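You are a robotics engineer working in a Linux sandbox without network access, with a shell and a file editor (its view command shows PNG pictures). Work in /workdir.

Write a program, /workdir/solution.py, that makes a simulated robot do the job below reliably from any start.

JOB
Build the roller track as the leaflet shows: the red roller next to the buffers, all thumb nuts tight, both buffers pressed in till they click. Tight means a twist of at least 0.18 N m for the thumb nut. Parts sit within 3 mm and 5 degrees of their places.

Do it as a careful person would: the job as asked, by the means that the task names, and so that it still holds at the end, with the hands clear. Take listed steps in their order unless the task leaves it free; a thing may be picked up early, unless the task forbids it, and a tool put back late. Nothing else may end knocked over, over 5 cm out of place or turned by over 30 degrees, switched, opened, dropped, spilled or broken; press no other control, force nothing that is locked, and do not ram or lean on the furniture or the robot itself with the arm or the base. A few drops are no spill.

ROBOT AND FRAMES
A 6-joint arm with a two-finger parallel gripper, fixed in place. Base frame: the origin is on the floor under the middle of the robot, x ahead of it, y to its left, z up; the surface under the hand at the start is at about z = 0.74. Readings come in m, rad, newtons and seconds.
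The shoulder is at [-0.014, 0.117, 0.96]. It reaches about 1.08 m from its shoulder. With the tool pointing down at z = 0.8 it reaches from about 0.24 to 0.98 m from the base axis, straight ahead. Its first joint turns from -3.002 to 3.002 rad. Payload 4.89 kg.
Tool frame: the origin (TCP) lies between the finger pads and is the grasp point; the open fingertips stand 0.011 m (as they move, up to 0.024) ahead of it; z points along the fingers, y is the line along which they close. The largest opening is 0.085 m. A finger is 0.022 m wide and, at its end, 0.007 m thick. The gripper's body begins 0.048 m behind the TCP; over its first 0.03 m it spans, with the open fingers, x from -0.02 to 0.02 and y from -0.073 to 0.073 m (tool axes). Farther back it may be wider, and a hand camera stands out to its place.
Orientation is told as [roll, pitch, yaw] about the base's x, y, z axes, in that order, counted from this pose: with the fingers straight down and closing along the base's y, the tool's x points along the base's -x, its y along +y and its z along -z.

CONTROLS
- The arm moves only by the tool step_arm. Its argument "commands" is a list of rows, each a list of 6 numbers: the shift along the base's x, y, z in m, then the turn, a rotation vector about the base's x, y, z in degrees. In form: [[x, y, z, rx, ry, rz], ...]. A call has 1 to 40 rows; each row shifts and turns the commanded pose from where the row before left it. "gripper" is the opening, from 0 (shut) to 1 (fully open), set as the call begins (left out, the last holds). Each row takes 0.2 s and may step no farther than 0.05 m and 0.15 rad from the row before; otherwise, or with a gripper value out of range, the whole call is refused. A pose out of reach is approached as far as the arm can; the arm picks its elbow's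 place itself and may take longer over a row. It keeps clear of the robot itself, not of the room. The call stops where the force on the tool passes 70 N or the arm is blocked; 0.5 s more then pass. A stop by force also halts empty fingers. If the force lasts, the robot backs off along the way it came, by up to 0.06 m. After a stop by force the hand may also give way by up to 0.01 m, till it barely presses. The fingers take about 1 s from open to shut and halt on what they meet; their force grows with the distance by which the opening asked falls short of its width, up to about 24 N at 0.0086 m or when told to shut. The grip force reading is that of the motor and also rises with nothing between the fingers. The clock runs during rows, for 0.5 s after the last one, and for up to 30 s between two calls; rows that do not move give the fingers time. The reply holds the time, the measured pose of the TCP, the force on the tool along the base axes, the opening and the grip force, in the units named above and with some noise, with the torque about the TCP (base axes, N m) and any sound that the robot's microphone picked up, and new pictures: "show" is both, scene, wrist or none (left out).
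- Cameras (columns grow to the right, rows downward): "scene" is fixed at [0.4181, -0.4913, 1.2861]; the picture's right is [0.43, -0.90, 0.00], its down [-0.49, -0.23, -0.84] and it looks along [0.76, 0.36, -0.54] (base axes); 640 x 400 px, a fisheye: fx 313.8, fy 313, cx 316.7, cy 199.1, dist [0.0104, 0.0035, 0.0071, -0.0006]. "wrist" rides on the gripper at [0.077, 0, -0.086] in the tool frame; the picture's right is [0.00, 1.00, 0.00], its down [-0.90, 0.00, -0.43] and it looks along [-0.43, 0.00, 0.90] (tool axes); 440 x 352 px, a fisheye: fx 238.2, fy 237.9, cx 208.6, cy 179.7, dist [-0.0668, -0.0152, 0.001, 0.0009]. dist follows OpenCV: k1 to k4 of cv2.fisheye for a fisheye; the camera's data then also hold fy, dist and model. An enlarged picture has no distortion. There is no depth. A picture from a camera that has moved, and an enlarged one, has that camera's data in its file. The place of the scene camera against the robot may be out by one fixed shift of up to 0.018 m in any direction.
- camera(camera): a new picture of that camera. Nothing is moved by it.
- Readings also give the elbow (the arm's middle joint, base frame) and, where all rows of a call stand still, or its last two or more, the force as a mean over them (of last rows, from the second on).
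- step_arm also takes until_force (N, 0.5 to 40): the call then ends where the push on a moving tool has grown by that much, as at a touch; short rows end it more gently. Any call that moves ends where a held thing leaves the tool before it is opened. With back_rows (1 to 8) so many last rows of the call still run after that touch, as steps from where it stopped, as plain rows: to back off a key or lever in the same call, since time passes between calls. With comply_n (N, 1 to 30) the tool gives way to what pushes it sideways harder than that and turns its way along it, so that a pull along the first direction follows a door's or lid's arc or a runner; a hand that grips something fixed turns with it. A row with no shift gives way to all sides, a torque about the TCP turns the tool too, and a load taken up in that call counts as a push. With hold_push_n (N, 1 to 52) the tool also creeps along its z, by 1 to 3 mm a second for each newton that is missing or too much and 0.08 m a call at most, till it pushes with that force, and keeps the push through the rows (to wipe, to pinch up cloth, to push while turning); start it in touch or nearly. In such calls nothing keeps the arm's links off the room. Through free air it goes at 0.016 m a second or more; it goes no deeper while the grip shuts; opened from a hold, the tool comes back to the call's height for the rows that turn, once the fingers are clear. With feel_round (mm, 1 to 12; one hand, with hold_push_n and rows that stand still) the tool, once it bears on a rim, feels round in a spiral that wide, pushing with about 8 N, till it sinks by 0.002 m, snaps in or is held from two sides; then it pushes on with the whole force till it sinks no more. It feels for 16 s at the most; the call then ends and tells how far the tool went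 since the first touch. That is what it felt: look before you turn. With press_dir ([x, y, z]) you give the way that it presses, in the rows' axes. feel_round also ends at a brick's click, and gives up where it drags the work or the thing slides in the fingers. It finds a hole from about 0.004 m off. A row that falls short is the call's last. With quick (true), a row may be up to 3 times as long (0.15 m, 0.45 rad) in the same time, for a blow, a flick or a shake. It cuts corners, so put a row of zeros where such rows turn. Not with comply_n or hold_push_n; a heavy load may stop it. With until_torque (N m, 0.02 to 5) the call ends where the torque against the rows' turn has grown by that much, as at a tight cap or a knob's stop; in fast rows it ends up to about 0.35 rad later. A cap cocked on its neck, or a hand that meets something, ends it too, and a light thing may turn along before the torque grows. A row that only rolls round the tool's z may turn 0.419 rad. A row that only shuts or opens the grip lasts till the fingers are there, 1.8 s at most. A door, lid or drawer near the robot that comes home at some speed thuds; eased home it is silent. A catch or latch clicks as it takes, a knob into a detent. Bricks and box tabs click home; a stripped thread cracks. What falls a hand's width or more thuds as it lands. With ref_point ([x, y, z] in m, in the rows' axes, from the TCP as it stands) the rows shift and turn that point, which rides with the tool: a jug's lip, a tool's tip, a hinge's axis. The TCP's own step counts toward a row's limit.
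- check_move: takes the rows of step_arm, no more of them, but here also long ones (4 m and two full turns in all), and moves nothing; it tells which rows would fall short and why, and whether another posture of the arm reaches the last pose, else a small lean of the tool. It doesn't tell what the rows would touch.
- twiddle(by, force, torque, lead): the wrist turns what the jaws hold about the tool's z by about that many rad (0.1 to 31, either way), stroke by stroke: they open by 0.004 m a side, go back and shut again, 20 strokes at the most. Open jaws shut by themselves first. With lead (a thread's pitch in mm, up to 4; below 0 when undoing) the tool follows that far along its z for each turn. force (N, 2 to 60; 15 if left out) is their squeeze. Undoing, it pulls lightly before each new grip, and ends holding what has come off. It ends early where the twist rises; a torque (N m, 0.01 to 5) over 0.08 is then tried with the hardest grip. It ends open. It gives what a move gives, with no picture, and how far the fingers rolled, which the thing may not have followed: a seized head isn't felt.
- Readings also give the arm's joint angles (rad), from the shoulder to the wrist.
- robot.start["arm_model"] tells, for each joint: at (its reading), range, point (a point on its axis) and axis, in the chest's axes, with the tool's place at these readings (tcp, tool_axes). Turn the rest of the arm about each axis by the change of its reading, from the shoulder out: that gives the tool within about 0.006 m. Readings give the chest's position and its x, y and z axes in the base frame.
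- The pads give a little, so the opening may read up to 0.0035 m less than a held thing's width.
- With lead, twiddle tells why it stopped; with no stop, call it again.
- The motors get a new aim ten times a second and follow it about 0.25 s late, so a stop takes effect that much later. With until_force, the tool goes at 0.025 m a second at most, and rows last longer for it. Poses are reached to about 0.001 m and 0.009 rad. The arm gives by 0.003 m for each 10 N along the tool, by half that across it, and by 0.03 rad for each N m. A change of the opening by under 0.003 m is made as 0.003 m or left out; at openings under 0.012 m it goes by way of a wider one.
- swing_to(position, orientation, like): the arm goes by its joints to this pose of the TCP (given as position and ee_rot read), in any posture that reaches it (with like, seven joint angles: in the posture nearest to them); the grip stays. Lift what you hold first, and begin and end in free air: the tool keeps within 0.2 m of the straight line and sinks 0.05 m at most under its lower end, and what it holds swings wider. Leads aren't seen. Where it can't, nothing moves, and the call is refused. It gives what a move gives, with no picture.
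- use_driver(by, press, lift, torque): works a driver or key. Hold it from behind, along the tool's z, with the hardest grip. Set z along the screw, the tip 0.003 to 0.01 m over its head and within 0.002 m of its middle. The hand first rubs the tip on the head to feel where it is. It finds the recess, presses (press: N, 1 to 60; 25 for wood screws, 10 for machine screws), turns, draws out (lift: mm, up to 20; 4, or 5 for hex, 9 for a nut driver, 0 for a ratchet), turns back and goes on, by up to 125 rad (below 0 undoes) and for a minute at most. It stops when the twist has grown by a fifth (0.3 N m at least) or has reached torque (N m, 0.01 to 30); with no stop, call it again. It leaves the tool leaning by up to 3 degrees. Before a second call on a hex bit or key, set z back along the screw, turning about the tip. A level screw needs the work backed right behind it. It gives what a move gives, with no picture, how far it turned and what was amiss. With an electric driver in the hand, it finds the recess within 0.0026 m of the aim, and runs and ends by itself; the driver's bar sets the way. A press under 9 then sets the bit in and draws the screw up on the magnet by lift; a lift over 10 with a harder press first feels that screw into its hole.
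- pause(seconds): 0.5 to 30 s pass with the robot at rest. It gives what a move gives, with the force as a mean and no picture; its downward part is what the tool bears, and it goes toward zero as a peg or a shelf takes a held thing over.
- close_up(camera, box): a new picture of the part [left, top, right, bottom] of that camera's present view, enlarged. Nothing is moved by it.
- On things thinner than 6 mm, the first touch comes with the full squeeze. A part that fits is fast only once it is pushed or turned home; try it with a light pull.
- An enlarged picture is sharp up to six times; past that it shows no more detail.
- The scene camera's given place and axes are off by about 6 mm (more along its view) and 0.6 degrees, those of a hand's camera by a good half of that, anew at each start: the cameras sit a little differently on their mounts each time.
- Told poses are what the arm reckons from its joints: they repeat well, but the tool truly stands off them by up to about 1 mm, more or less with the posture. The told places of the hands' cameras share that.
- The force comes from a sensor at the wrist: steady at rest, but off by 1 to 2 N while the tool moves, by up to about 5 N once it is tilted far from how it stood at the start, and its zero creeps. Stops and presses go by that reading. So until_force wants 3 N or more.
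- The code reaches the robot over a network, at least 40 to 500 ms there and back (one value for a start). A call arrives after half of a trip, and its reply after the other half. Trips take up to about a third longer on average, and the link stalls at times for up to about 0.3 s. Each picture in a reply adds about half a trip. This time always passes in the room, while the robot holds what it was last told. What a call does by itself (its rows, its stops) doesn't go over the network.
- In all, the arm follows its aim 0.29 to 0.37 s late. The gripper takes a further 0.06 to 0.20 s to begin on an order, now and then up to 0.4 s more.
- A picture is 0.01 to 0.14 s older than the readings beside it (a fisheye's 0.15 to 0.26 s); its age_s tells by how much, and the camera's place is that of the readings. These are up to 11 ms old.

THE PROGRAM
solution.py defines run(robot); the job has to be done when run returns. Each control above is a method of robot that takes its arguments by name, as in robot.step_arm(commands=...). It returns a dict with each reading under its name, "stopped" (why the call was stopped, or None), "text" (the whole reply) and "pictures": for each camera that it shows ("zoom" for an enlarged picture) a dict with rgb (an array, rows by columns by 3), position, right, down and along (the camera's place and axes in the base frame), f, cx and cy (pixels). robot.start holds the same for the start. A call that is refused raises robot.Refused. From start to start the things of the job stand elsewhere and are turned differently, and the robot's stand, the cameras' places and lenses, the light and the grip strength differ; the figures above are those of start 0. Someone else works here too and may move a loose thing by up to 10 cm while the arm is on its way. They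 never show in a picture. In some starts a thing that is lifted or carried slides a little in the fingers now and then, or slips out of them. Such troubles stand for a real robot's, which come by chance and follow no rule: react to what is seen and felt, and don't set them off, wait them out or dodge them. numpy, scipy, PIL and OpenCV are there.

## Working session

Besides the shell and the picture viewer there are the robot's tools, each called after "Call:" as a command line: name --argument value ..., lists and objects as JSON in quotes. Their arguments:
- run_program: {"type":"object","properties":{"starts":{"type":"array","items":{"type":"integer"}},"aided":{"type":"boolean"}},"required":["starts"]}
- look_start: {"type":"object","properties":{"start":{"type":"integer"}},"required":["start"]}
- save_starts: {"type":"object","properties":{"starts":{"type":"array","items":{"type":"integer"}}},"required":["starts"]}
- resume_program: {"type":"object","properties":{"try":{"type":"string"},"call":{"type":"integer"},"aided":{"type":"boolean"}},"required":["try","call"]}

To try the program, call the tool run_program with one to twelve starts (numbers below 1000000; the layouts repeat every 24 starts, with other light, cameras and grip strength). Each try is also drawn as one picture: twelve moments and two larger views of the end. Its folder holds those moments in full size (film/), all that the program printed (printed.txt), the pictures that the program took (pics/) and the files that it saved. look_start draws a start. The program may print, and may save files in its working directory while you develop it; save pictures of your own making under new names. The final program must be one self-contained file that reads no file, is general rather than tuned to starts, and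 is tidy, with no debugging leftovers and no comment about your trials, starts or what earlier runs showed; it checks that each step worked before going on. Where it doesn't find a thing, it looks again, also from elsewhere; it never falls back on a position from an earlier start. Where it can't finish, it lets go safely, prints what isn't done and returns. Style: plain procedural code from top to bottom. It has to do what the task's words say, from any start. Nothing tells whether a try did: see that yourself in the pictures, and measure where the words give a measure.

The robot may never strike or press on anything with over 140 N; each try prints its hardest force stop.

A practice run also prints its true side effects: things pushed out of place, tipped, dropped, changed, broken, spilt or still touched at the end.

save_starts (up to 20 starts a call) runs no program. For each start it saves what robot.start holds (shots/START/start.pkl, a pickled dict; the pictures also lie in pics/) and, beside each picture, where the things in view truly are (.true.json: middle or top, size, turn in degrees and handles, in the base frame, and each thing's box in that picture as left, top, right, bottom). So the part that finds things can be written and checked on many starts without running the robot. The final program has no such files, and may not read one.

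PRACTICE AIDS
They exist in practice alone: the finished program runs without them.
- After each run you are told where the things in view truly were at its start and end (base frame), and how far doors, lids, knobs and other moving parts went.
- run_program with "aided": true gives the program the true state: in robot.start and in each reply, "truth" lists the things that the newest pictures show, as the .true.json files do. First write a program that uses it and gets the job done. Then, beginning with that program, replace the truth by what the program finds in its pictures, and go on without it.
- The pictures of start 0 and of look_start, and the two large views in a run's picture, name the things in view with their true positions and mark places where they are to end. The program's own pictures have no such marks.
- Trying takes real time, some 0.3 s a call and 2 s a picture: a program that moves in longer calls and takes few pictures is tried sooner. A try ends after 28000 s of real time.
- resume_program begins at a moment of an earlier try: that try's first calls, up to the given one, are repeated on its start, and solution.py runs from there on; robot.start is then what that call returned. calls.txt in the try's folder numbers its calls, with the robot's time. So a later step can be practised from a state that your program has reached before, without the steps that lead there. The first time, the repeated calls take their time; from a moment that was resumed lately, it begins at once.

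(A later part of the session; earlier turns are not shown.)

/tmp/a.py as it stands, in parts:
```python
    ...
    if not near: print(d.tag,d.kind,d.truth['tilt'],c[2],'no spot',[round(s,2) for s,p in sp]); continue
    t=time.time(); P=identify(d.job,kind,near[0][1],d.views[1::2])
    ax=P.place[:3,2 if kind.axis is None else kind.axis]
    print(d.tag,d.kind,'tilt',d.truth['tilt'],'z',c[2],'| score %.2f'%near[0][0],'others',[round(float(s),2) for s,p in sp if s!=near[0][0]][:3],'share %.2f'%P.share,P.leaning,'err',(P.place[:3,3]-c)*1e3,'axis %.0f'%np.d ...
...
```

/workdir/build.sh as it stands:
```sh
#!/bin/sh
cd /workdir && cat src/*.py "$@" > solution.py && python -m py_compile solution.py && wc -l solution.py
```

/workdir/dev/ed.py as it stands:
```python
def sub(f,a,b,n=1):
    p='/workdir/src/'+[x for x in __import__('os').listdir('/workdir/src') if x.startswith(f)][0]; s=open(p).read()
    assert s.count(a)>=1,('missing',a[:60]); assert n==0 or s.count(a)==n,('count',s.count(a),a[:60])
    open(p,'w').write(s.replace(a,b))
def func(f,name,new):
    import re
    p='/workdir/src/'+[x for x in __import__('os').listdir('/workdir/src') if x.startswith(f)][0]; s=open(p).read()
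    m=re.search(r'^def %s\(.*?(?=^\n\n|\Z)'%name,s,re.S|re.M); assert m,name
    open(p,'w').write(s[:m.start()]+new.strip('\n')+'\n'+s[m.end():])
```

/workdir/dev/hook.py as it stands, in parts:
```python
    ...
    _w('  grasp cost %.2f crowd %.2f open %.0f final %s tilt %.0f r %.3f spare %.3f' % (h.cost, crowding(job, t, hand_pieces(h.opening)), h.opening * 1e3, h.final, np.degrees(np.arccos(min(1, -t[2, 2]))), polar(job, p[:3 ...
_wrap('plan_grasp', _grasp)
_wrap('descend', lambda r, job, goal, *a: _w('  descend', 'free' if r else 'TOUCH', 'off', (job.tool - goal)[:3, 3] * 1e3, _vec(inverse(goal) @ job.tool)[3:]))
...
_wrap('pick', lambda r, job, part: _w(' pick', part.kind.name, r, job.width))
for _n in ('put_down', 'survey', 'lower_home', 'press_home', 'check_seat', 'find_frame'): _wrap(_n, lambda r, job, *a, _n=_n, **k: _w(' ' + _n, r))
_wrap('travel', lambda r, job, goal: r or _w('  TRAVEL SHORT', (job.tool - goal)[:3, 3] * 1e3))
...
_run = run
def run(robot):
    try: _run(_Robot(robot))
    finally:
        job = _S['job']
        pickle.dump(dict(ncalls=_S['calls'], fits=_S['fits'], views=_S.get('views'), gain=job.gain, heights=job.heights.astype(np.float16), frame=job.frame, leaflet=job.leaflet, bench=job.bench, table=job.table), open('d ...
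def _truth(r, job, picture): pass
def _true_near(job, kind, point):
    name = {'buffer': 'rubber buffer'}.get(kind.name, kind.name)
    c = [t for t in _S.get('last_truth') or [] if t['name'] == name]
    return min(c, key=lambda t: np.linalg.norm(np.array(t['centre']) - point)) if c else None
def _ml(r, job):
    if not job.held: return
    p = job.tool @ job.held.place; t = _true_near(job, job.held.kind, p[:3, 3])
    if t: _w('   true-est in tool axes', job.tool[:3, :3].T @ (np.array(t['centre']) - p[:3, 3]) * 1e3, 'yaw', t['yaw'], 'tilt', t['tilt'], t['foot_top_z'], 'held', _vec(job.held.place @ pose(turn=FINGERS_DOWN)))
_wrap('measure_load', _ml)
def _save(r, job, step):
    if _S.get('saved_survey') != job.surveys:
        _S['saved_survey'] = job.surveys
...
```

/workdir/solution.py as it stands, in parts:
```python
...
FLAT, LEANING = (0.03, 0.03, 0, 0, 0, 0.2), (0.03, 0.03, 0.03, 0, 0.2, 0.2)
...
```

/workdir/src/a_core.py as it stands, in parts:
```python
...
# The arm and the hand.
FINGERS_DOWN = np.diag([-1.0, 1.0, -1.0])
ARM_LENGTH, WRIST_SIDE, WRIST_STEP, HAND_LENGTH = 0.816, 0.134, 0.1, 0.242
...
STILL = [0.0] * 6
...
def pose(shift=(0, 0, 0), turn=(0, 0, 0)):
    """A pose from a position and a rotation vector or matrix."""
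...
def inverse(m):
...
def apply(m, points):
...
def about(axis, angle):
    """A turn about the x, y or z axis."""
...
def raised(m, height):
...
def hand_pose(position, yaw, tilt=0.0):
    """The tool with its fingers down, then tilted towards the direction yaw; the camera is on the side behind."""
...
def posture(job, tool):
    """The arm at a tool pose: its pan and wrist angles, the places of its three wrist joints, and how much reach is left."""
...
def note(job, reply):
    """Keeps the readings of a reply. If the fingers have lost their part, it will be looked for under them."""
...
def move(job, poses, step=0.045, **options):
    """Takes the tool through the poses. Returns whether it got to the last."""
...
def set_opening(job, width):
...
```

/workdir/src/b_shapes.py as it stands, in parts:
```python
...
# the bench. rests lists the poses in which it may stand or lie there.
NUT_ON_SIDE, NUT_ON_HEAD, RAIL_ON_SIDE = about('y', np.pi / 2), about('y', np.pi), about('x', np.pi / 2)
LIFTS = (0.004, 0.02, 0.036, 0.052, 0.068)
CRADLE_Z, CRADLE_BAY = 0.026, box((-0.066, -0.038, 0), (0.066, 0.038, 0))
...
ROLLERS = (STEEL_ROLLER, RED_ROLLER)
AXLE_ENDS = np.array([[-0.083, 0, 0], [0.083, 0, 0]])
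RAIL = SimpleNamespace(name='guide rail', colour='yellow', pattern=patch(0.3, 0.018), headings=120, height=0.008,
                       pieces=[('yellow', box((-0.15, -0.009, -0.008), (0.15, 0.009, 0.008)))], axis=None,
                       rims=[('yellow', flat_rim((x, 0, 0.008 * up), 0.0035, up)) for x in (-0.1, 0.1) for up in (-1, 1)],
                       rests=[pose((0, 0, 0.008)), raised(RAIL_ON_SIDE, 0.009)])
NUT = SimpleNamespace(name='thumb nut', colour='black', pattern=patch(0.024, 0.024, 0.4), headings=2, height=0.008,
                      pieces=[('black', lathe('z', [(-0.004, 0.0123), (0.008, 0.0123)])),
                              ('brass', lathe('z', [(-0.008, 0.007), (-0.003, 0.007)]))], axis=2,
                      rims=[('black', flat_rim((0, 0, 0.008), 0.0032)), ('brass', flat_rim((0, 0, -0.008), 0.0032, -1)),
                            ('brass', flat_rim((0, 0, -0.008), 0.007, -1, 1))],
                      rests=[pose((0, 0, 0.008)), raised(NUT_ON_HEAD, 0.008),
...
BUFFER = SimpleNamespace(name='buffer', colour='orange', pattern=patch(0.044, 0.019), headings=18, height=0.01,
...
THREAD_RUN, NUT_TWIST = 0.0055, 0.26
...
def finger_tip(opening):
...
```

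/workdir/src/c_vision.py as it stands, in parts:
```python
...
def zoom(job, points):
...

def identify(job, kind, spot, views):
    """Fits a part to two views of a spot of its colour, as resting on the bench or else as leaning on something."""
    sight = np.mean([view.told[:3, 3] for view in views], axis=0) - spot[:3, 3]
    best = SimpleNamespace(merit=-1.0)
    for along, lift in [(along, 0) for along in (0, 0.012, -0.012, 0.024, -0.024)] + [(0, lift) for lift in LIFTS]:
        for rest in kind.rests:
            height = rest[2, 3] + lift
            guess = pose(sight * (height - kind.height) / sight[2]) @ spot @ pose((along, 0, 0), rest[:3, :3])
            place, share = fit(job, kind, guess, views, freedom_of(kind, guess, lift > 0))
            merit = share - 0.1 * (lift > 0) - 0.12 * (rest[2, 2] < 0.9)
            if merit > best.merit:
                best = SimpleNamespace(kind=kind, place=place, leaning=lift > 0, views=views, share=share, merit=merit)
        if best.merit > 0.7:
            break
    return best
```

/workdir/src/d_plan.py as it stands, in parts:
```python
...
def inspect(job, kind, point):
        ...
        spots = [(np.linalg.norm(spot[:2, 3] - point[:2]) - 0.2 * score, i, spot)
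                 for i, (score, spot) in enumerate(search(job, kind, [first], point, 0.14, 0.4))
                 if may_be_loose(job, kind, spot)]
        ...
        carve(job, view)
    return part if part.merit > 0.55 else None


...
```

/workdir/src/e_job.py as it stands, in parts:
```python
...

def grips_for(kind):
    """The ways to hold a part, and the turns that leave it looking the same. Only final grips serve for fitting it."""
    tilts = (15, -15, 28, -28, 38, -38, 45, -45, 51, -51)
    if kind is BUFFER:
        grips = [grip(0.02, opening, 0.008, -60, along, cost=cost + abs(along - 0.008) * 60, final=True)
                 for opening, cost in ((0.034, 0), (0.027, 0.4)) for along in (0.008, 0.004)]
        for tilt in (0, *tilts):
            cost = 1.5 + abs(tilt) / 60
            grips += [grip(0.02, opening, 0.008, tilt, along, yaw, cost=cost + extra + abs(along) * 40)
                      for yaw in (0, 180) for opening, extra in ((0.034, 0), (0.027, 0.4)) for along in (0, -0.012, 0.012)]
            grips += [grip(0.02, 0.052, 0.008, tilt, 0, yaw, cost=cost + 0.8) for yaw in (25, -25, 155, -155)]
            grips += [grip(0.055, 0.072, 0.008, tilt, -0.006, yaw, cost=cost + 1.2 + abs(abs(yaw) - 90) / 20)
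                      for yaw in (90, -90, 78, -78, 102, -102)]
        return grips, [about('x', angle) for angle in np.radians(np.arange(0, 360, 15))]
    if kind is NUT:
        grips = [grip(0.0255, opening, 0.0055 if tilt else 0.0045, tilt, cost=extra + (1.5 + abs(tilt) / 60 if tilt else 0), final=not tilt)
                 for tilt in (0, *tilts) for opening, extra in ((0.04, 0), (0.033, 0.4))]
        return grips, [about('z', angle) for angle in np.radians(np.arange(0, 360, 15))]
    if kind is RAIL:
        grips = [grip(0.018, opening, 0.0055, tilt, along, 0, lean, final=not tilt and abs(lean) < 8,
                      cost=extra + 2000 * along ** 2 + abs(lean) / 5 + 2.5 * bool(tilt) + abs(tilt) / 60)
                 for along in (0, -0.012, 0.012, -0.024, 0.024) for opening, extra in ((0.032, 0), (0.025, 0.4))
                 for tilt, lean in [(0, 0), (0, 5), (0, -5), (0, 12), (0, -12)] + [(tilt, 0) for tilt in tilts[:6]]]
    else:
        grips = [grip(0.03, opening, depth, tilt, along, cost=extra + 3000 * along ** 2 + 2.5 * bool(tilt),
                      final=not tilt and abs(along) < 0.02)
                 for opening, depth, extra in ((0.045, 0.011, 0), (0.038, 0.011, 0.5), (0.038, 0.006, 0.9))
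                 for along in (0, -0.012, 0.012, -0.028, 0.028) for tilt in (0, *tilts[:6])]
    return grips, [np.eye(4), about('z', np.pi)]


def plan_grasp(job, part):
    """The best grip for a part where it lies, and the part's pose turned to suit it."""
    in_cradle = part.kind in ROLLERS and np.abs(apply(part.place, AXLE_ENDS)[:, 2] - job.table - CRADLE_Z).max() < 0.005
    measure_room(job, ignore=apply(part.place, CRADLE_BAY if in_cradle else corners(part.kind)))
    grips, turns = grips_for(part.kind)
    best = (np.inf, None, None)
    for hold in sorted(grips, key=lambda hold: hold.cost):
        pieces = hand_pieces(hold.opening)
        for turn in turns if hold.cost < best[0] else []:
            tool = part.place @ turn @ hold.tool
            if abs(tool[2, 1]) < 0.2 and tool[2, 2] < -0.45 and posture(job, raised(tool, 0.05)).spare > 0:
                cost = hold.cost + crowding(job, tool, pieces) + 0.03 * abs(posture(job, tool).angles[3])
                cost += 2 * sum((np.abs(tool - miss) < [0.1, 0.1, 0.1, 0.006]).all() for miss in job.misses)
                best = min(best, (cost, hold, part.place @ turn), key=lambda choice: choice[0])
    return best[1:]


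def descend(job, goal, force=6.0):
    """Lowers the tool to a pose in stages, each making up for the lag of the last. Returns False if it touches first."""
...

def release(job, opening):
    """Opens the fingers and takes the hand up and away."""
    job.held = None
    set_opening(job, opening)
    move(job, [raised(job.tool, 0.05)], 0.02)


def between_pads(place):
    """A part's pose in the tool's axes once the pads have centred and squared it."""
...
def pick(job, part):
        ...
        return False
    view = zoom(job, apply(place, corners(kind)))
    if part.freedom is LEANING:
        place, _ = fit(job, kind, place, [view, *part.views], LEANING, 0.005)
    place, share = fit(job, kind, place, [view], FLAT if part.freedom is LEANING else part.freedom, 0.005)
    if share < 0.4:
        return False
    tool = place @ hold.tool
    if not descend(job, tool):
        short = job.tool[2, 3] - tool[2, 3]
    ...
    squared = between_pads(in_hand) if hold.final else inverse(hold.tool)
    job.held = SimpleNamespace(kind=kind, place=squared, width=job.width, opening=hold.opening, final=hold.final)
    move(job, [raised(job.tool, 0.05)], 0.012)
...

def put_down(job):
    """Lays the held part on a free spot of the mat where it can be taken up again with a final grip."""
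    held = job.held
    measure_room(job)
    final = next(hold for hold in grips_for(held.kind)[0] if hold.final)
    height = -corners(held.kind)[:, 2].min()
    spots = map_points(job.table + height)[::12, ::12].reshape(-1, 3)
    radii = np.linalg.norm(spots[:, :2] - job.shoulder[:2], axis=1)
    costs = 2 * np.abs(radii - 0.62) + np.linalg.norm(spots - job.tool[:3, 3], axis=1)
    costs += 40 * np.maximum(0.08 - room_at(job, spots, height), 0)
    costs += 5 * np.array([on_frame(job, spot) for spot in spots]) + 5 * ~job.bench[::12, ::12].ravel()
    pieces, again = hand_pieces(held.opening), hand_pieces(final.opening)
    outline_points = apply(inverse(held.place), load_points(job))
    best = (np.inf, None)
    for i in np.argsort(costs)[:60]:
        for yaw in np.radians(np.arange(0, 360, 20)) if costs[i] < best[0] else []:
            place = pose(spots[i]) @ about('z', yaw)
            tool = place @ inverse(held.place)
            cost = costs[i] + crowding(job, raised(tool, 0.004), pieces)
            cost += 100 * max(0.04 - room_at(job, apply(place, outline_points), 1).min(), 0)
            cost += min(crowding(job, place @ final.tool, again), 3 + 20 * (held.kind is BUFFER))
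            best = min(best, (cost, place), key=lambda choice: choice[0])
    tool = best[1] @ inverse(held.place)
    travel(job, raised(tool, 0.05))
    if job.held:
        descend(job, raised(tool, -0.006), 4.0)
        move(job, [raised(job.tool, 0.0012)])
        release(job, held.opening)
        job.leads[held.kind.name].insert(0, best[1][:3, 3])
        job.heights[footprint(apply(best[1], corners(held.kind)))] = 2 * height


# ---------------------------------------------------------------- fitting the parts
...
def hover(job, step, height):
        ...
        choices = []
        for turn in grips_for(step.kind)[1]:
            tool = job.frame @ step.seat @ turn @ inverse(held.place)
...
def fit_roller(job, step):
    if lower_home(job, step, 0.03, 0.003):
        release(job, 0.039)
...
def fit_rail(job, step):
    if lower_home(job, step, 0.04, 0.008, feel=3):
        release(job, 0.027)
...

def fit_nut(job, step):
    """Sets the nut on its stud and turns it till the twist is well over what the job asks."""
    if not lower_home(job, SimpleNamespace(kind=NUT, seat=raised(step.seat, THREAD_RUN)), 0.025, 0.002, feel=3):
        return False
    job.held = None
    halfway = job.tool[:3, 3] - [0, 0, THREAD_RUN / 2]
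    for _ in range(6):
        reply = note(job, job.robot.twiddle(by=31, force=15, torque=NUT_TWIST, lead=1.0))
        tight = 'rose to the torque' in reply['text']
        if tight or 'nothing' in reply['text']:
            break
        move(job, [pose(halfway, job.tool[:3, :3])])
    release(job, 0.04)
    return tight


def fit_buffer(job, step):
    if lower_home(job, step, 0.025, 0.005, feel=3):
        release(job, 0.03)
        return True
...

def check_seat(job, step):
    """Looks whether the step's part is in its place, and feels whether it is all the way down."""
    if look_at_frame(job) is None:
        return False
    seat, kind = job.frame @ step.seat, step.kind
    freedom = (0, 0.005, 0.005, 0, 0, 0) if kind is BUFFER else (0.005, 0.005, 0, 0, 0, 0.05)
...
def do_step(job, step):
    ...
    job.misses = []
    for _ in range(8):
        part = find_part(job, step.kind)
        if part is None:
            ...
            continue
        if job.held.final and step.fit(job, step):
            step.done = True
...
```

View /tmp/o.png

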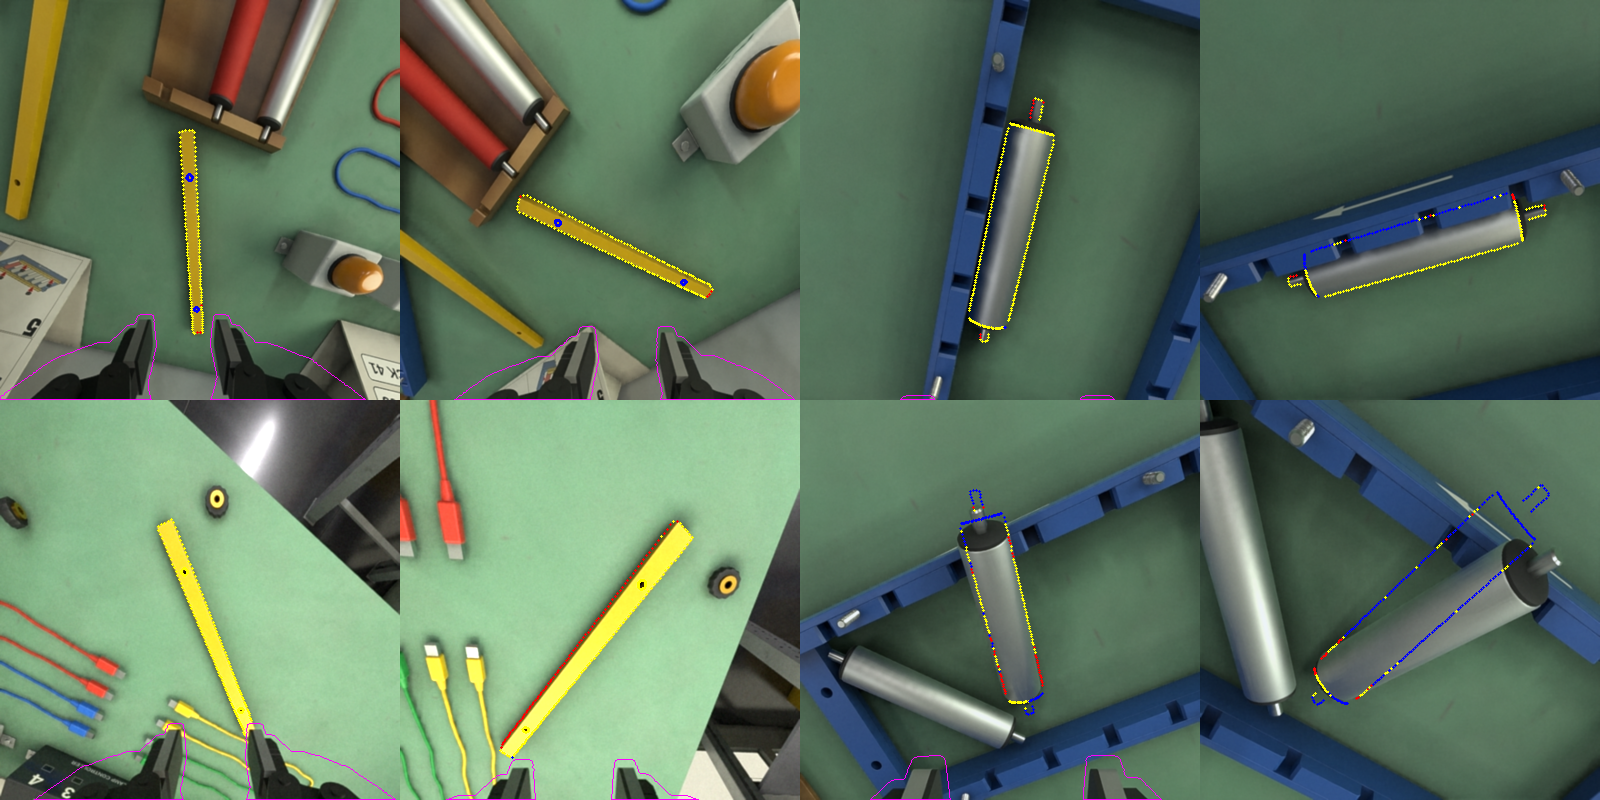

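```bash
cd /workdir && cat > /tmp/e.py <<'EOF'
exec(open('/workdir/dev/ed.py').read())
func('c','identify','''
def identify(job, kind, spot, views):
    """Fits a part to two views of a spot of its colour, resting on the bench or leaning on something. None if it isn't one."""
    sight = np.mean([view.told[:3, 3] for view in views], axis=0) - spot[:3, 3]
    trials = [(along, 0, 0) for along in (0, 0.012, -0.012, 0.024, -0.024)]
    trials += [(0, lift, slope) for slope in ((0, 0.4, -0.4) if kind.axis == 0 else [0]) for lift in LIFTS]
    best, most = None, 0.0
    for along, lift, slope in trials:
        for rest in kind.rests:
            guess = pose(sight * (rest[2, 3] + lift - kind.height) / sight[2]) @ spot
            guess = guess @ pose((along, 0, 0), (0, slope, 0)) @ pose(turn=rest[:3, :3])
            place, share = fit(job, kind, guess, views, freedom_of(kind, guess, lift > 0))
            merit = share - 0.1 * (lift > 0) - 0.3 * (place[2, 2] < 0.7)
            if share > 0.55 and merit > most:
                best, most = SimpleNamespace(kind=kind, place=place, leaning=lift > 0, views=views, share=share), merit
        if best and best.share > 0.77:
            break
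    return best
''')
sub('d',"    return part if part.merit > 0.55 else None","    return part")
sub('d',"search(job, kind, [first], point, 0.14, 0.4))","search(job, kind, [first], point, 0.18))")
func('e','grip','''
def grip(width, opening, depth, tilt=0, along=0.0, yaw=0, lean=0, aside=None, lying=LEVEL, then=None, cost=0.0, final=False):
    """A way to hold a part that lies so, with the fingers' lowest corner depth under the part's middle.

    Only a final grip serves for fitting the part. Any other is for laying it down elsewhere, turned as then says.
    """
    tilt, yaw, lean = np.radians([tilt, yaw, lean])
    aside = 0.005 * np.clip(tilt / 0.78, -1, 1) if aside is None else aside
    bite = (depth - (0.011 - abs(aside)) * abs(np.sin(tilt)) - (opening / 2 + 0.0065) * abs(np.sin(lean))) / np.cos(tilt)
    hand = hand_pose((along, 0, 0), yaw, tilt) @ about('x', lean) @ pose((-aside, 0, bite - finger_tip(width)))
    return SimpleNamespace(tool=inverse(lying) @ hand, width=width, opening=opening, cost=cost, final=final,
                           lying=lying, then=lying if then is None else then)
''')
sub('a',"FINGERS_DOWN = np.diag([-1.0, 1.0, -1.0])","LEVEL, FINGERS_DOWN = np.eye(4), np.diag([-1.0, 1.0, -1.0])")
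func('e','grips_for','''
def grips_for(kind):
    """The ways to hold a part, the easiest first."""
    tilts = (15, -15, 28, -28, 38, -38, 45, -45, 51, -51)
    if kind is BUFFER:
        grips = [grip(0.02, opening, 0.008, -60, along, cost=cost + abs(along - 0.008) * 60, final=True)
                 for opening, cost in ((0.034, 0), (0.027, 0.4)) for along in (0.008, 0.004)]
        for tilt in (0, *tilts):
            cost = 1.5 + abs(tilt) / 60
            grips += [grip(0.02, opening, 0.008, tilt, along, yaw, cost=cost + extra + abs(along) * 40)
                      for yaw in (0, 180) for opening, extra in ((0.034, 0), (0.027, 0.4)) for along in (0, -0.012, 0.012)]
            grips += [grip(0.02, 0.052, 0.008, tilt, 0, yaw, cost=cost + 0.8) for yaw in (25, -25, 155, -155)]
            grips += [grip(0.054, 0.072, 0.008, tilt, -0.006, yaw, cost=cost + 1.2 + abs(abs(yaw) - 90) / 20)
                      for yaw in (90, -90, 78, -78, 102, -102)]
    elif kind is NUT:
        grips = []
        for opening, cost in ((0.04, 0), (0.033, 0.4)):
            grips.append(grip(0.0255, opening, 0.0045, cost=cost, final=True))
            grips += [grip(0.0255, opening, depth, -60, aside=aside, lying=lying, then=then, cost=cost)
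                      for depth, aside, lying, then in ((0.006, -0.007, NUT_ON_HEAD, NUT_ON_SIDE),
                                                        (0.0105, -0.001, NUT_ON_SIDE, LEVEL))]
            grips += [grip(0.0255, opening, depth, tilt, 0, yaw, lying=lying, cost=cost + 1.5 + abs(tilt) / 60)
                      for depth, yaw, lying in ((0.0055, 0, LEVEL), (0.0055, 0, NUT_ON_HEAD), (0.008, 0, NUT_ON_SIDE),
                                                (0.008, 180, NUT_ON_SIDE)) for tilt in (0, *tilts)]
            grips += [grip(0.016, opening - 0.009, 0.008, tilt, 0, yaw, lying=NUT_ON_SIDE, cost=cost + 2 + abs(tilt) / 60)
                      for yaw in (90, -90) for tilt in (0, *tilts)]
    elif kind is RAIL:
        grips = [grip(0.018, opening, 0.0055, tilt, along, 0, lean, final=not tilt and abs(lean) < 8,
                      cost=extra + 2000 * along ** 2 + abs(lean) / 5 + 2.5 * bool(tilt) + abs(tilt) / 60)
                 for along in (0, -0.012, 0.012, -0.024, 0.024) for opening, extra in ((0.032, 0), (0.025, 0.4))
                 for tilt, lean in [(0, 0), (0, 5), (0, -5), (0, 12), (0, -12)] + [(tilt, 0) for tilt in tilts[:6]]]
        grips += [grip(0.016, 0.022, -0.003, yaw=yaw, lying=RAIL_ON_SIDE, then=RAIL_TOPPLING) for yaw in (0, 180)]
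        grips += [grip(0.016, 0.026, 0.006, tilt, 0, yaw, lying=RAIL_ON_SIDE, cost=2.5 + abs(tilt) / 60)
                  for yaw in (0, 180) for tilt in tilts[:6]]
    else:
        grips = [grip(0.03, opening, depth, tilt, along, cost=extra + 3000 * along ** 2 + 2.5 * bool(tilt),
                      final=not tilt and abs(along) < 0.02)
                 for opening, depth, extra in ((0.045, 0.011, 0), (0.038, 0.011, 0.5), (0.038, 0.006, 0.9))
                 for along in (0, -0.012, 0.012, -0.028, 0.028) for tilt in (0, *tilts[:6])]
    return sorted(grips, key=lambda hold: hold.cost)


def turns_for(kind):
    """The turns that leave a part looking the same."""
    if kind in (NUT, BUFFER):
        return [about('xyz'[kind.axis], angle) for angle in np.radians(np.arange(0, 360, 15))]
    return [LEVEL, about('z', np.pi)] + [about('x', np.pi)] * (kind is RAIL)


def same_side_up(first, second):
    return first[2, :3] @ second[2, :3] > 0.7
''')
sub('b',"NUT_ON_SIDE, NUT_ON_HEAD, RAIL_ON_SIDE = about('y', np.pi / 2), about('y', np.pi), about('x', np.pi / 2)",
"NUT_ON_SIDE, NUT_ON_HEAD = about('y', np.pi / 2), about('y', np.pi)\nRAIL_ON_SIDE, RAIL_TOPPLING = about('x', np.pi / 2), about('x', np.radians(38))")
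sub('e',""" + [about('x', np.pi)] * (kind is RAIL)""","")
func('e','plan_grasp','''
def plan_grasp(job, part):
    """The best grip for a part where it lies, and the part's pose turned to suit it."""
    in_cradle = part.kind in ROLLERS and np.abs(apply(part.place, AXLE_ENDS)[:, 2] - job.table - CRADLE_Z).max() < 0.005
    measure_room(job, ignore=apply(part.place, CRADLE_BAY if in_cradle else corners(part.kind)))
    places = [part.place @ turn for turn in turns_for(part.kind)]
    best = (np.inf, None, None)
    for hold in grips_for(part.kind):
        pieces = hand_pieces(hold.opening)
        for place in places if hold.cost < best[0] else []:
            tool = place @ hold.tool
            suits = hold.final or same_side_up(place, hold.lying)
            if suits and abs(tool[2, 1]) < 0.22 and tool[2, 2] < -0.45 and posture(job, raised(tool, 0.05)).spare > 0:
                cost = hold.cost + crowding(job, tool, pieces) + 0.03 * abs(posture(job, tool).angles[3])
                cost += 2 * sum((np.abs(tool - miss) < [0.1, 0.1, 0.1, 0.006]).all() for miss in job.misses)
                best = min(best, (cost, hold, place), key=lambda choice: choice[0])
    return best[1:]
''')
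func('e','release','''
def release(job, opening):
    """Opens the fingers and takes the hand back and up."""
    job.held = None
    set_opening(job, opening)
    back = job.tool @ pose((0, 0, -0.015))
    move(job, [back, raised(back, 0.04)], 0.016)
''')
sub('e',"""    view = zoom(job, apply(place, corners(kind)))
    if part.freedom is LEANING:
        place, _ = fit(job, kind, place, [view, *part.views], LEANING, 0.005)
    place, share = fit(job, kind, place, [view], FLAT if part.freedom is LEANING else part.freedom, 0.005)
    if share < 0.4:
        return False
    tool = place @ hold.tool
""","""    views = [zoom(job, apply(place, corners(kind)))] + part.views * part.leaning
    place, share = fit(job, kind, place, views, freedom_of(kind, part.place, part.leaning), 0.005)
    tool = place @ hold.tool
    if share < 0.62 * part.share or np.linalg.norm((tool - job.tool)[:2, 3]) > 0.007:
        return False
""")
sub('e',"freedom_of(kind, part.place, part.leaning)","freedom_of(kind, place, part.leaning)")
sub('e',"job.held = SimpleNamespace(kind=kind, place=squared, width=job.width, opening=hold.opening, final=hold.final)","job.held = SimpleNamespace(kind=kind, place=squared, width=job.width, hold=hold)")
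func('e','put_down','''
def put_down(job):
    """Lays the held part on a free spot of the mat, so that it is easy to take up again."""
    kind, hold, to_tool = job.held.kind, job.held.hold, inverse(job.held.place)
    measure_room(job)
    later = next(other for other in grips_for(kind) if same_side_up(other.lying, hold.then))
    body = apply(hold.then @ to_tool, load_points(job))
    height = -apply(hold.then, corners(kind))[:, 2].min()
    spots = map_points(job.table + height)[::12, ::12].reshape(-1, 3)
    radii = np.linalg.norm(spots[:, :2] - job.shoulder[:2], axis=1)
    costs = 2 * np.abs(radii - 0.62) + np.linalg.norm(spots - job.tool[:3, 3], axis=1)
    costs += 40 * np.maximum(0.08 - np.minimum(room_at(job, spots, height), distance_to(~job.bench)[::12, ::12].ravel()), 0)
    costs += 5 * np.array([on_frame(job, spot) for spot in spots]) + 5 * ~job.bench[::12, ::12].ravel()
    pieces, later_pieces = hand_pieces(hold.opening), hand_pieces(later.opening)
    best = (np.inf, pose(np.r_[job.tool[:2, 3], job.table + height]))
    for i in np.argsort(costs)[:120]:
        for yaw in np.radians(np.arange(0, 360, 20)) if costs[i] < best[0] else []:
            spot = pose(spots[i]) @ about('z', yaw)
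            cost = costs[i] + crowding(job, raised(spot @ hold.then @ to_tool, 0.005), pieces)
            cost += 100 * max(0.04 - room_at(job, apply(spot, body), 1).min(), 0)
            cost += min(crowding(job, spot @ later.lying @ later.tool, later_pieces), 20)
            best = min(best, (cost, spot), key=lambda choice: choice[0])
    spot = best[1]
    tool = spot @ hold.then @ to_tool
    travel(job, raised(tool, 0.05))
    if job.held:
        descend(job, raised(tool, -0.006), 4.0)
        move(job, [raised(job.tool, 0.0018)])
        release(job, hold.opening)
        job.leads[kind.name].insert(0, spot[:3, 3])
        job.heights[footprint(apply(spot, body))] = 2 * height
''')
sub('e',"grips_for(step.kind)[1]","turns_for(step.kind)")
sub('e',"job.held.final and","job.held.hold.final and")
sub('e',"    for _ in range(8):\n        part = find_part","    for _ in range(12):\n        part = find_part")
func('e','lower_home','''
def lower_home(job, step, height, lowest, highest, feel=0):
    """Lowers the held part till it bears, between lowest and highest over its seat; with feel, it feels round for it."""
    for _ in range(3):
        tool = hover(job, step, height)
        if tool is None:
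            return False
        descend(job, raised(tool, lowest - 0.003))
        if feel and job.held and job.tool[2, 3] > tool[2, 3] + highest:
            note(job, job.robot.step_arm(commands=[STILL] * 3, hold_push_n=8, feel_round=feel, press_dir=[0, 0, -1]))
        off = (job.tool - tool)[:3, 3]
        if job.held and lowest < off[2] < highest and np.linalg.norm(off[:2]) < 0.007:
            return True
        move(job, [raised(job.tool, height + 0.02)], 0.012)
        if not job.held or not look_at_frame(job) or not job.held:
            return False
    return False
''')
sub('e',"lower_home(job, step, 0.03, 0.003)","lower_home(job, step, 0.03, -0.007, 0.006)")
sub('e',"lower_home(job, step, 0.04, 0.008, feel=3)","lower_home(job, step, 0.04, -0.005, 0.008, feel=3)")
sub('e',"lower_home(job, step, 0.025, 0.005, feel=3)","lower_home(job, step, 0.025, -0.006, 0.005, feel=3)")
func('e','fit_nut','''
def fit_nut(job, step):
    """Sets the nut on its stud and turns it till the twist is well over what the job asks."""
    if not lower_home(job, SimpleNamespace(kind=NUT, seat=raised(step.seat, THREAD_RUN)), 0.025, -0.004, 0.003, feel=3):
        return False
    centred = job.tool @ pose(job.held.place[:3, 3] * [1, 1, 0])
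    job.held = None
    if np.linalg.norm((centred - job.tool)[:3, 3]) > 0.001:
        set_opening(job, 0.034)
        move(job, [centred])
    for _ in range(6):
        reply = note(job, job.robot.twiddle(by=31, force=15, torque=NUT_TWIST, lead=1.0))
        tight = 'rose to the torque' in reply['text']
        if tight or 'nothing' in reply['text']:
            break
        move(job, [pose(centred[:3, 3] - [0, 0, THREAD_RUN / 2], job.tool[:3, :3])])
    release(job, 0.04)
    return tight
''')
func('e','check_seat','''
def check_seat(job, step):
    """Feels whether the step's part is in its place and all the way down; a buffer is pressed in by this."""
    return any(look_at_frame(job) and press_home(job, step, 30 if step.kind is BUFFER else 6) for _ in range(2))
''')
func('e','run','''
def run(robot):
    job = begin(robot)
    try:
        if find_frame(job):
            for step in job.steps:
                do_step(job, step)
                if not step.done:
                    break
    except robot.Refused as refusal:
        print('The robot refused a call:', refusal)
        if job.held:
            put_down(job)
    move(job, [raised(job.tool, 0.04)])
    missing = [step.kind.name for step in job.steps if not step.done]
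    print('Not fitted: ' + ', '.join(missing) if missing else 'The roller track is built.')
''')
EOF
python /tmp/e.py; sed -i "s/    ax=P.place/    if P is None: print(d.tag,d.kind,d.truth['tilt'],c[2],'NONE'); continue\n    ax=P.place/" /tmp/a.py; python /tmp/a.py 2>&1 | cut -c1-150 | grep -v "False err.*axis 90 0.[12]s"; ./build.sh dev/hook.py; python dev/stats.py 023 | head -50
```

```text
024s38#0 thumb nut tilt 39 z 0.751 | score 0.74 others [] share 0.92 True err [ 0.78 -0.02 -0.37] axis 41 3.1s
Traceback (most recent call last):
  File "/tmp/a.py", line 15, in <module>
    for im in drawfit(F,size=260): cv2.putText(im,'%s %.2f'%(d.tag,P.merit),(3,12),0,0.45,(255,255,255),1); ims.append(im)
                                                                   ^^^^^^^
AttributeError: 'types.SimpleNamespace' object has no attribute 'merit'
1283 solution.py
calibrate       assembly      n= 16 med 0.78 low 0.71(40:1) 0.71(40:2) 0.72(38:1) 0.73(37:2) 0.73(38:2) [5.06 3.76 0.69 0.   0.   0.52]
check_seat      buffer        n= 14 med 0.89 low 0.74(40:128) 0.75(37:123) 0.76(40:141) 0.78(37:111) 0.79(41:116) [0.   0.66 1.24 0.   0.   0.  ]
check_seat      guide rail    n= 15 med 0.82 low 0.30(36:62) 0.45(41:62) 0.48(42:64) 0.72(43:76) 0.75(43:66) [1.6  1.24 0.   0.   0.   0.38]
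check_seat      red roller    n=  8 med 0.94 low 0.90(40:66) 0.91(38:56) 0.92(36:56) 0.92(37:57) 0.94(39:56) [1.26 0.77 0.   0.   0.   0.26]
check_seat      steel roller  n= 40 med 0.95 low 0.91(40:29) 0.92(37:39) 0.92(40:20) 0.92(42:38) 0.93(37:30) [1.49 0.97 0.   0.   0.   0.44]
check_seat      thumb nut     n= 28 med 0.81 low 0.72(37:89) 0.72(37:99) 0.72(41:96) 0.72(43:82) 0.72(43:90) [0.4  0.79 0.   0.   0.   1.27]
frame_in_place  assembly      n=127 med 0.86 low 0.62(38:101) 0.62(40:137) 0.63(43:113) 0.69(37:18) 0.70(37:36) [1.   2.04 0.   0.   0.   0.22]
identify        buffer        n= 31 med 0.86 low 0.79(40:113) 0.80(42:116) 0.81(40:117) 0.82(37:100) 0.82(43:125) 
identify        guide rail    n= 25 med 0.93 low 0.20(36:66) 0.65(43:58) 0.68(43:69) 0.73(42:65) 0.74(38:63) 
identify        red roller    n=  8 med 0.95 low 0.92(41:51) 0.94(36:51) 0.94(37:52) 0.94(40:61) 0.95(38:49) 
identify        steel roller  n= 42 med 0.94 low 0.89(39:15) 0.90(36:15) 0.90(36:24) 0.90(40:15) 0.90(43:6) 
identify        thumb nut     n= 34 med 0.88 low 0.79(43:91) 0.83(37:92) 0.85(37:94) 0.85(38:69) 0.86(38:75) 
look_at_frame   assembly      n=166 med 0.71 low 0.47(36:159) 0.47(36:160) 0.48(36:113) 0.48(36:114) 0.48(36:117) [ 2.68 10.28  6.3   0.    0.    1.07]
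measure_load    buffer        n= 14 med 0.78 low 0.56(38:102) 0.56(43:130) 0.71(40:138) 0.72(43:114) 0.75(37:121) [0.82 0.52 0.   0.   0.   0.14]
measure_load    guide rail    n= 37 med 0.93 low 0.44(40:70) 0.86(36:102) 0.88(36:140) 0.88(36:71) 0.88(36:85) [1.48 0.83 0.   0.   0.   0.16]
measure_load    red roller    n=  8 med 0.91 low 0.80(43:54) 0.87(38:54) 0.89(40:64) 0.90(37:55) 0.91(41:54) [0.36 0.42 0.   0.   0.   0.22]
measure_load    steel roller  n= 40 med 0.88 low 0.61(41:45) 0.65(38:9) 0.67(39:36) 0.68(42:45) 0.69(39:18) [0.71 0.9  0.   0.   0.   0.37]
measure_load    thumb nut     n= 28 med 0.94 low 0.68(41:94) 0.72(42:87) 0.75(43:80) 0.75(43:88) 0.82(39:90) [1.04 0.51 0.   0.   0.   0.  ]
pick            buffer        n= 31 med 0.92 low 0.83(38:112) 0.85(42:103) 0.86(37:115) 0.86(40:115) 0.88(39:109) [0.8  0.86 0.24 0.   0.   0.57]
pick            guide rail    n= 24 med 0.76 low 0.00(42:58) 0.46(40:68) 0.65(36:110) 0.74(42:60) 0.74(42:66) [10.    4.58  0.    0.    0.    0.15]
pick            red roller    n=  8 med 0.87 low 0.86(38:52) 0.86(42:52) 0.86(43:52) 0.87(37:53) 0.87(41:52) [0.7  0.53 0.   0.   0.   0.07]
pick            steel roller  n= 43 med 0.87 low 0.74(40:25) 0.74(40:48) 0.75(39:16) 0.76(38:7) 0.80(43:7) [1.5  2.49 0.25 0.   0.01 0.31]
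pick            thumb nut     n= 34 med 0.84 low 0.70(43:92) 0.78(37:83) 0.78(39:76) 0.78(42:79) 0.79(41:90) [0.75 0.56 0.   0.   0.   0.  ]
true-est steel roller 40 mean [-0.15  0.07 -0.16] sd [0.63 0.32 1.08] min [-1.53 -0.7  -4.11] max [1.86 0.68 0.91]
true-est red roller 8 mean [-0.1  -0.05  0.21] sd [0.65 0.27 0.25] min [-0.9 -0.4 -0.2] max [0.9  0.39 0.7 ]
true-est guide rail 37 mean [-2.07 -0.01 -0.42] sd [8.62 0.31 0.75] min [-53.66  -0.54  -2.91] max [0.91 0.61 0.66]
true-est thumb nut 28 mean [ 0.42  0.16 -0.2 ] sd [0.45 0.33 0.44] min [-0.63 -0.54 -0.9 ] max [1.39 0.83 0.7 ]
true-est buffer 14 mean [2.93 0.03 4.78] sd [0.37 0.38 0.42] min [ 2.31 -0.39  4.05] max [3.54 1.14 5.53]
width steel roller 29.2 29.7
width red roller 29.5 29.7
width guide rail 17.9 18.9
width thumb nut 24.7 25.6
width buffer 17.9 53.199999999999996
```

```bash
cd /workdir && cat > /tmp/e.py <<'EOF'
exec(open('/workdir/dev/ed.py').read())
sub('e',"""[:2, 3]) > 0.007:
        return False
""","""[:2, 3]) > 0.007:
        job.misses.append(tool)
        return False
""")
EOF
python /tmp/e.py; sed -i "s/P.merit/P.share/" /tmp/a.py; python /tmp/a.py 2>&1 | cut -c1-150 | grep -v "False err.*axis .* 0.[12456]s"; ./build.sh dev/hook.py
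```

```text
/tmp/a.py:13: RuntimeWarning: invalid value encountered in arccos
  print(d.tag,d.kind,'tilt',d.truth['tilt'],'z',c[2],'| score %.2f'%near[0][0],'others',[round(float(s),2) for s,p in sp if s!=near[0][0]][:3],'share 
024s38#0 thumb nut tilt 39 z 0.751 | score 0.74 others [] share 0.92 True err [ 0.78 -0.02 -0.37] axis 41 3.6s
024s38#1 thumb nut tilt 168 z 0.75 | score 0.40 others [] share 0.95 True err [ 1.19  0.06 -0.09] axis 167 3.7s
024s38#3 thumb nut tilt 35 z 0.75 | score 0.76 others [0.41] share 0.92 True err [0.97 0.01 1.74] axis 36 3.7s
024s38#6 guide rail tilt 6 z 0.764 | score 0.83 others [] share 0.97 True err [ 0.38 -0.39  0.79] axis 6 0.5s
024s38#8 steel roller tilt 169 z 0.755 | score 0.78 others [] share 0.61 False err [ 0.31 -0.32  0.  ] axis 90 2.5s
024s38#9 steel roller tilt 38 z 0.789 | score 0.80 others [0.79, 0.26, 0.2] share 0.90 True err [ 0.13 -0.02 -0.35] axis 81 0.6s
024s39#6 guide rail tilt 180 z 0.748 | score 0.94 others [] share 0.65 False err [-0.35 -0.4   0.  ] axis 0 0.8s
024s39#9 steel roller tilt 8 z 0.791 | score 0.72 others [0.66] share 0.78 True err [-0.22  0.29  0.1 ] axis 83 1.1s
024s43#9 steel roller tilt 25 z 0.782 | score 0.79 others [0.91] share 0.87 True err [-0.55  0.14  1.08] axis 65 2.6s
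025s38#0 thumb nut 90 0.753 NONE
025s38#1 thumb nut 90 0.753 NONE
025s38#2 thumb nut 27 0.784 NONE
025s38#4 buffer tilt 124 z 0.789 | score 0.89 others [0.21] share 0.63 True err [ 4.58  0.23 -2.72] axis 125 3.1s
025s38#5 buffer 144 0.767 NONE
026s39#0 thumb nut 0 0.748 NONE
026s39#1 thumb nut 29 0.784 NONE
026s39#2 thumb nut 0 0.748 NONE
026s39#3 thumb nut 0 0.748 NONE
026s39#4 buffer 90 0.75 NONE
026s39#5 buffer 90 0.75 NONE
1284 solution.py
```

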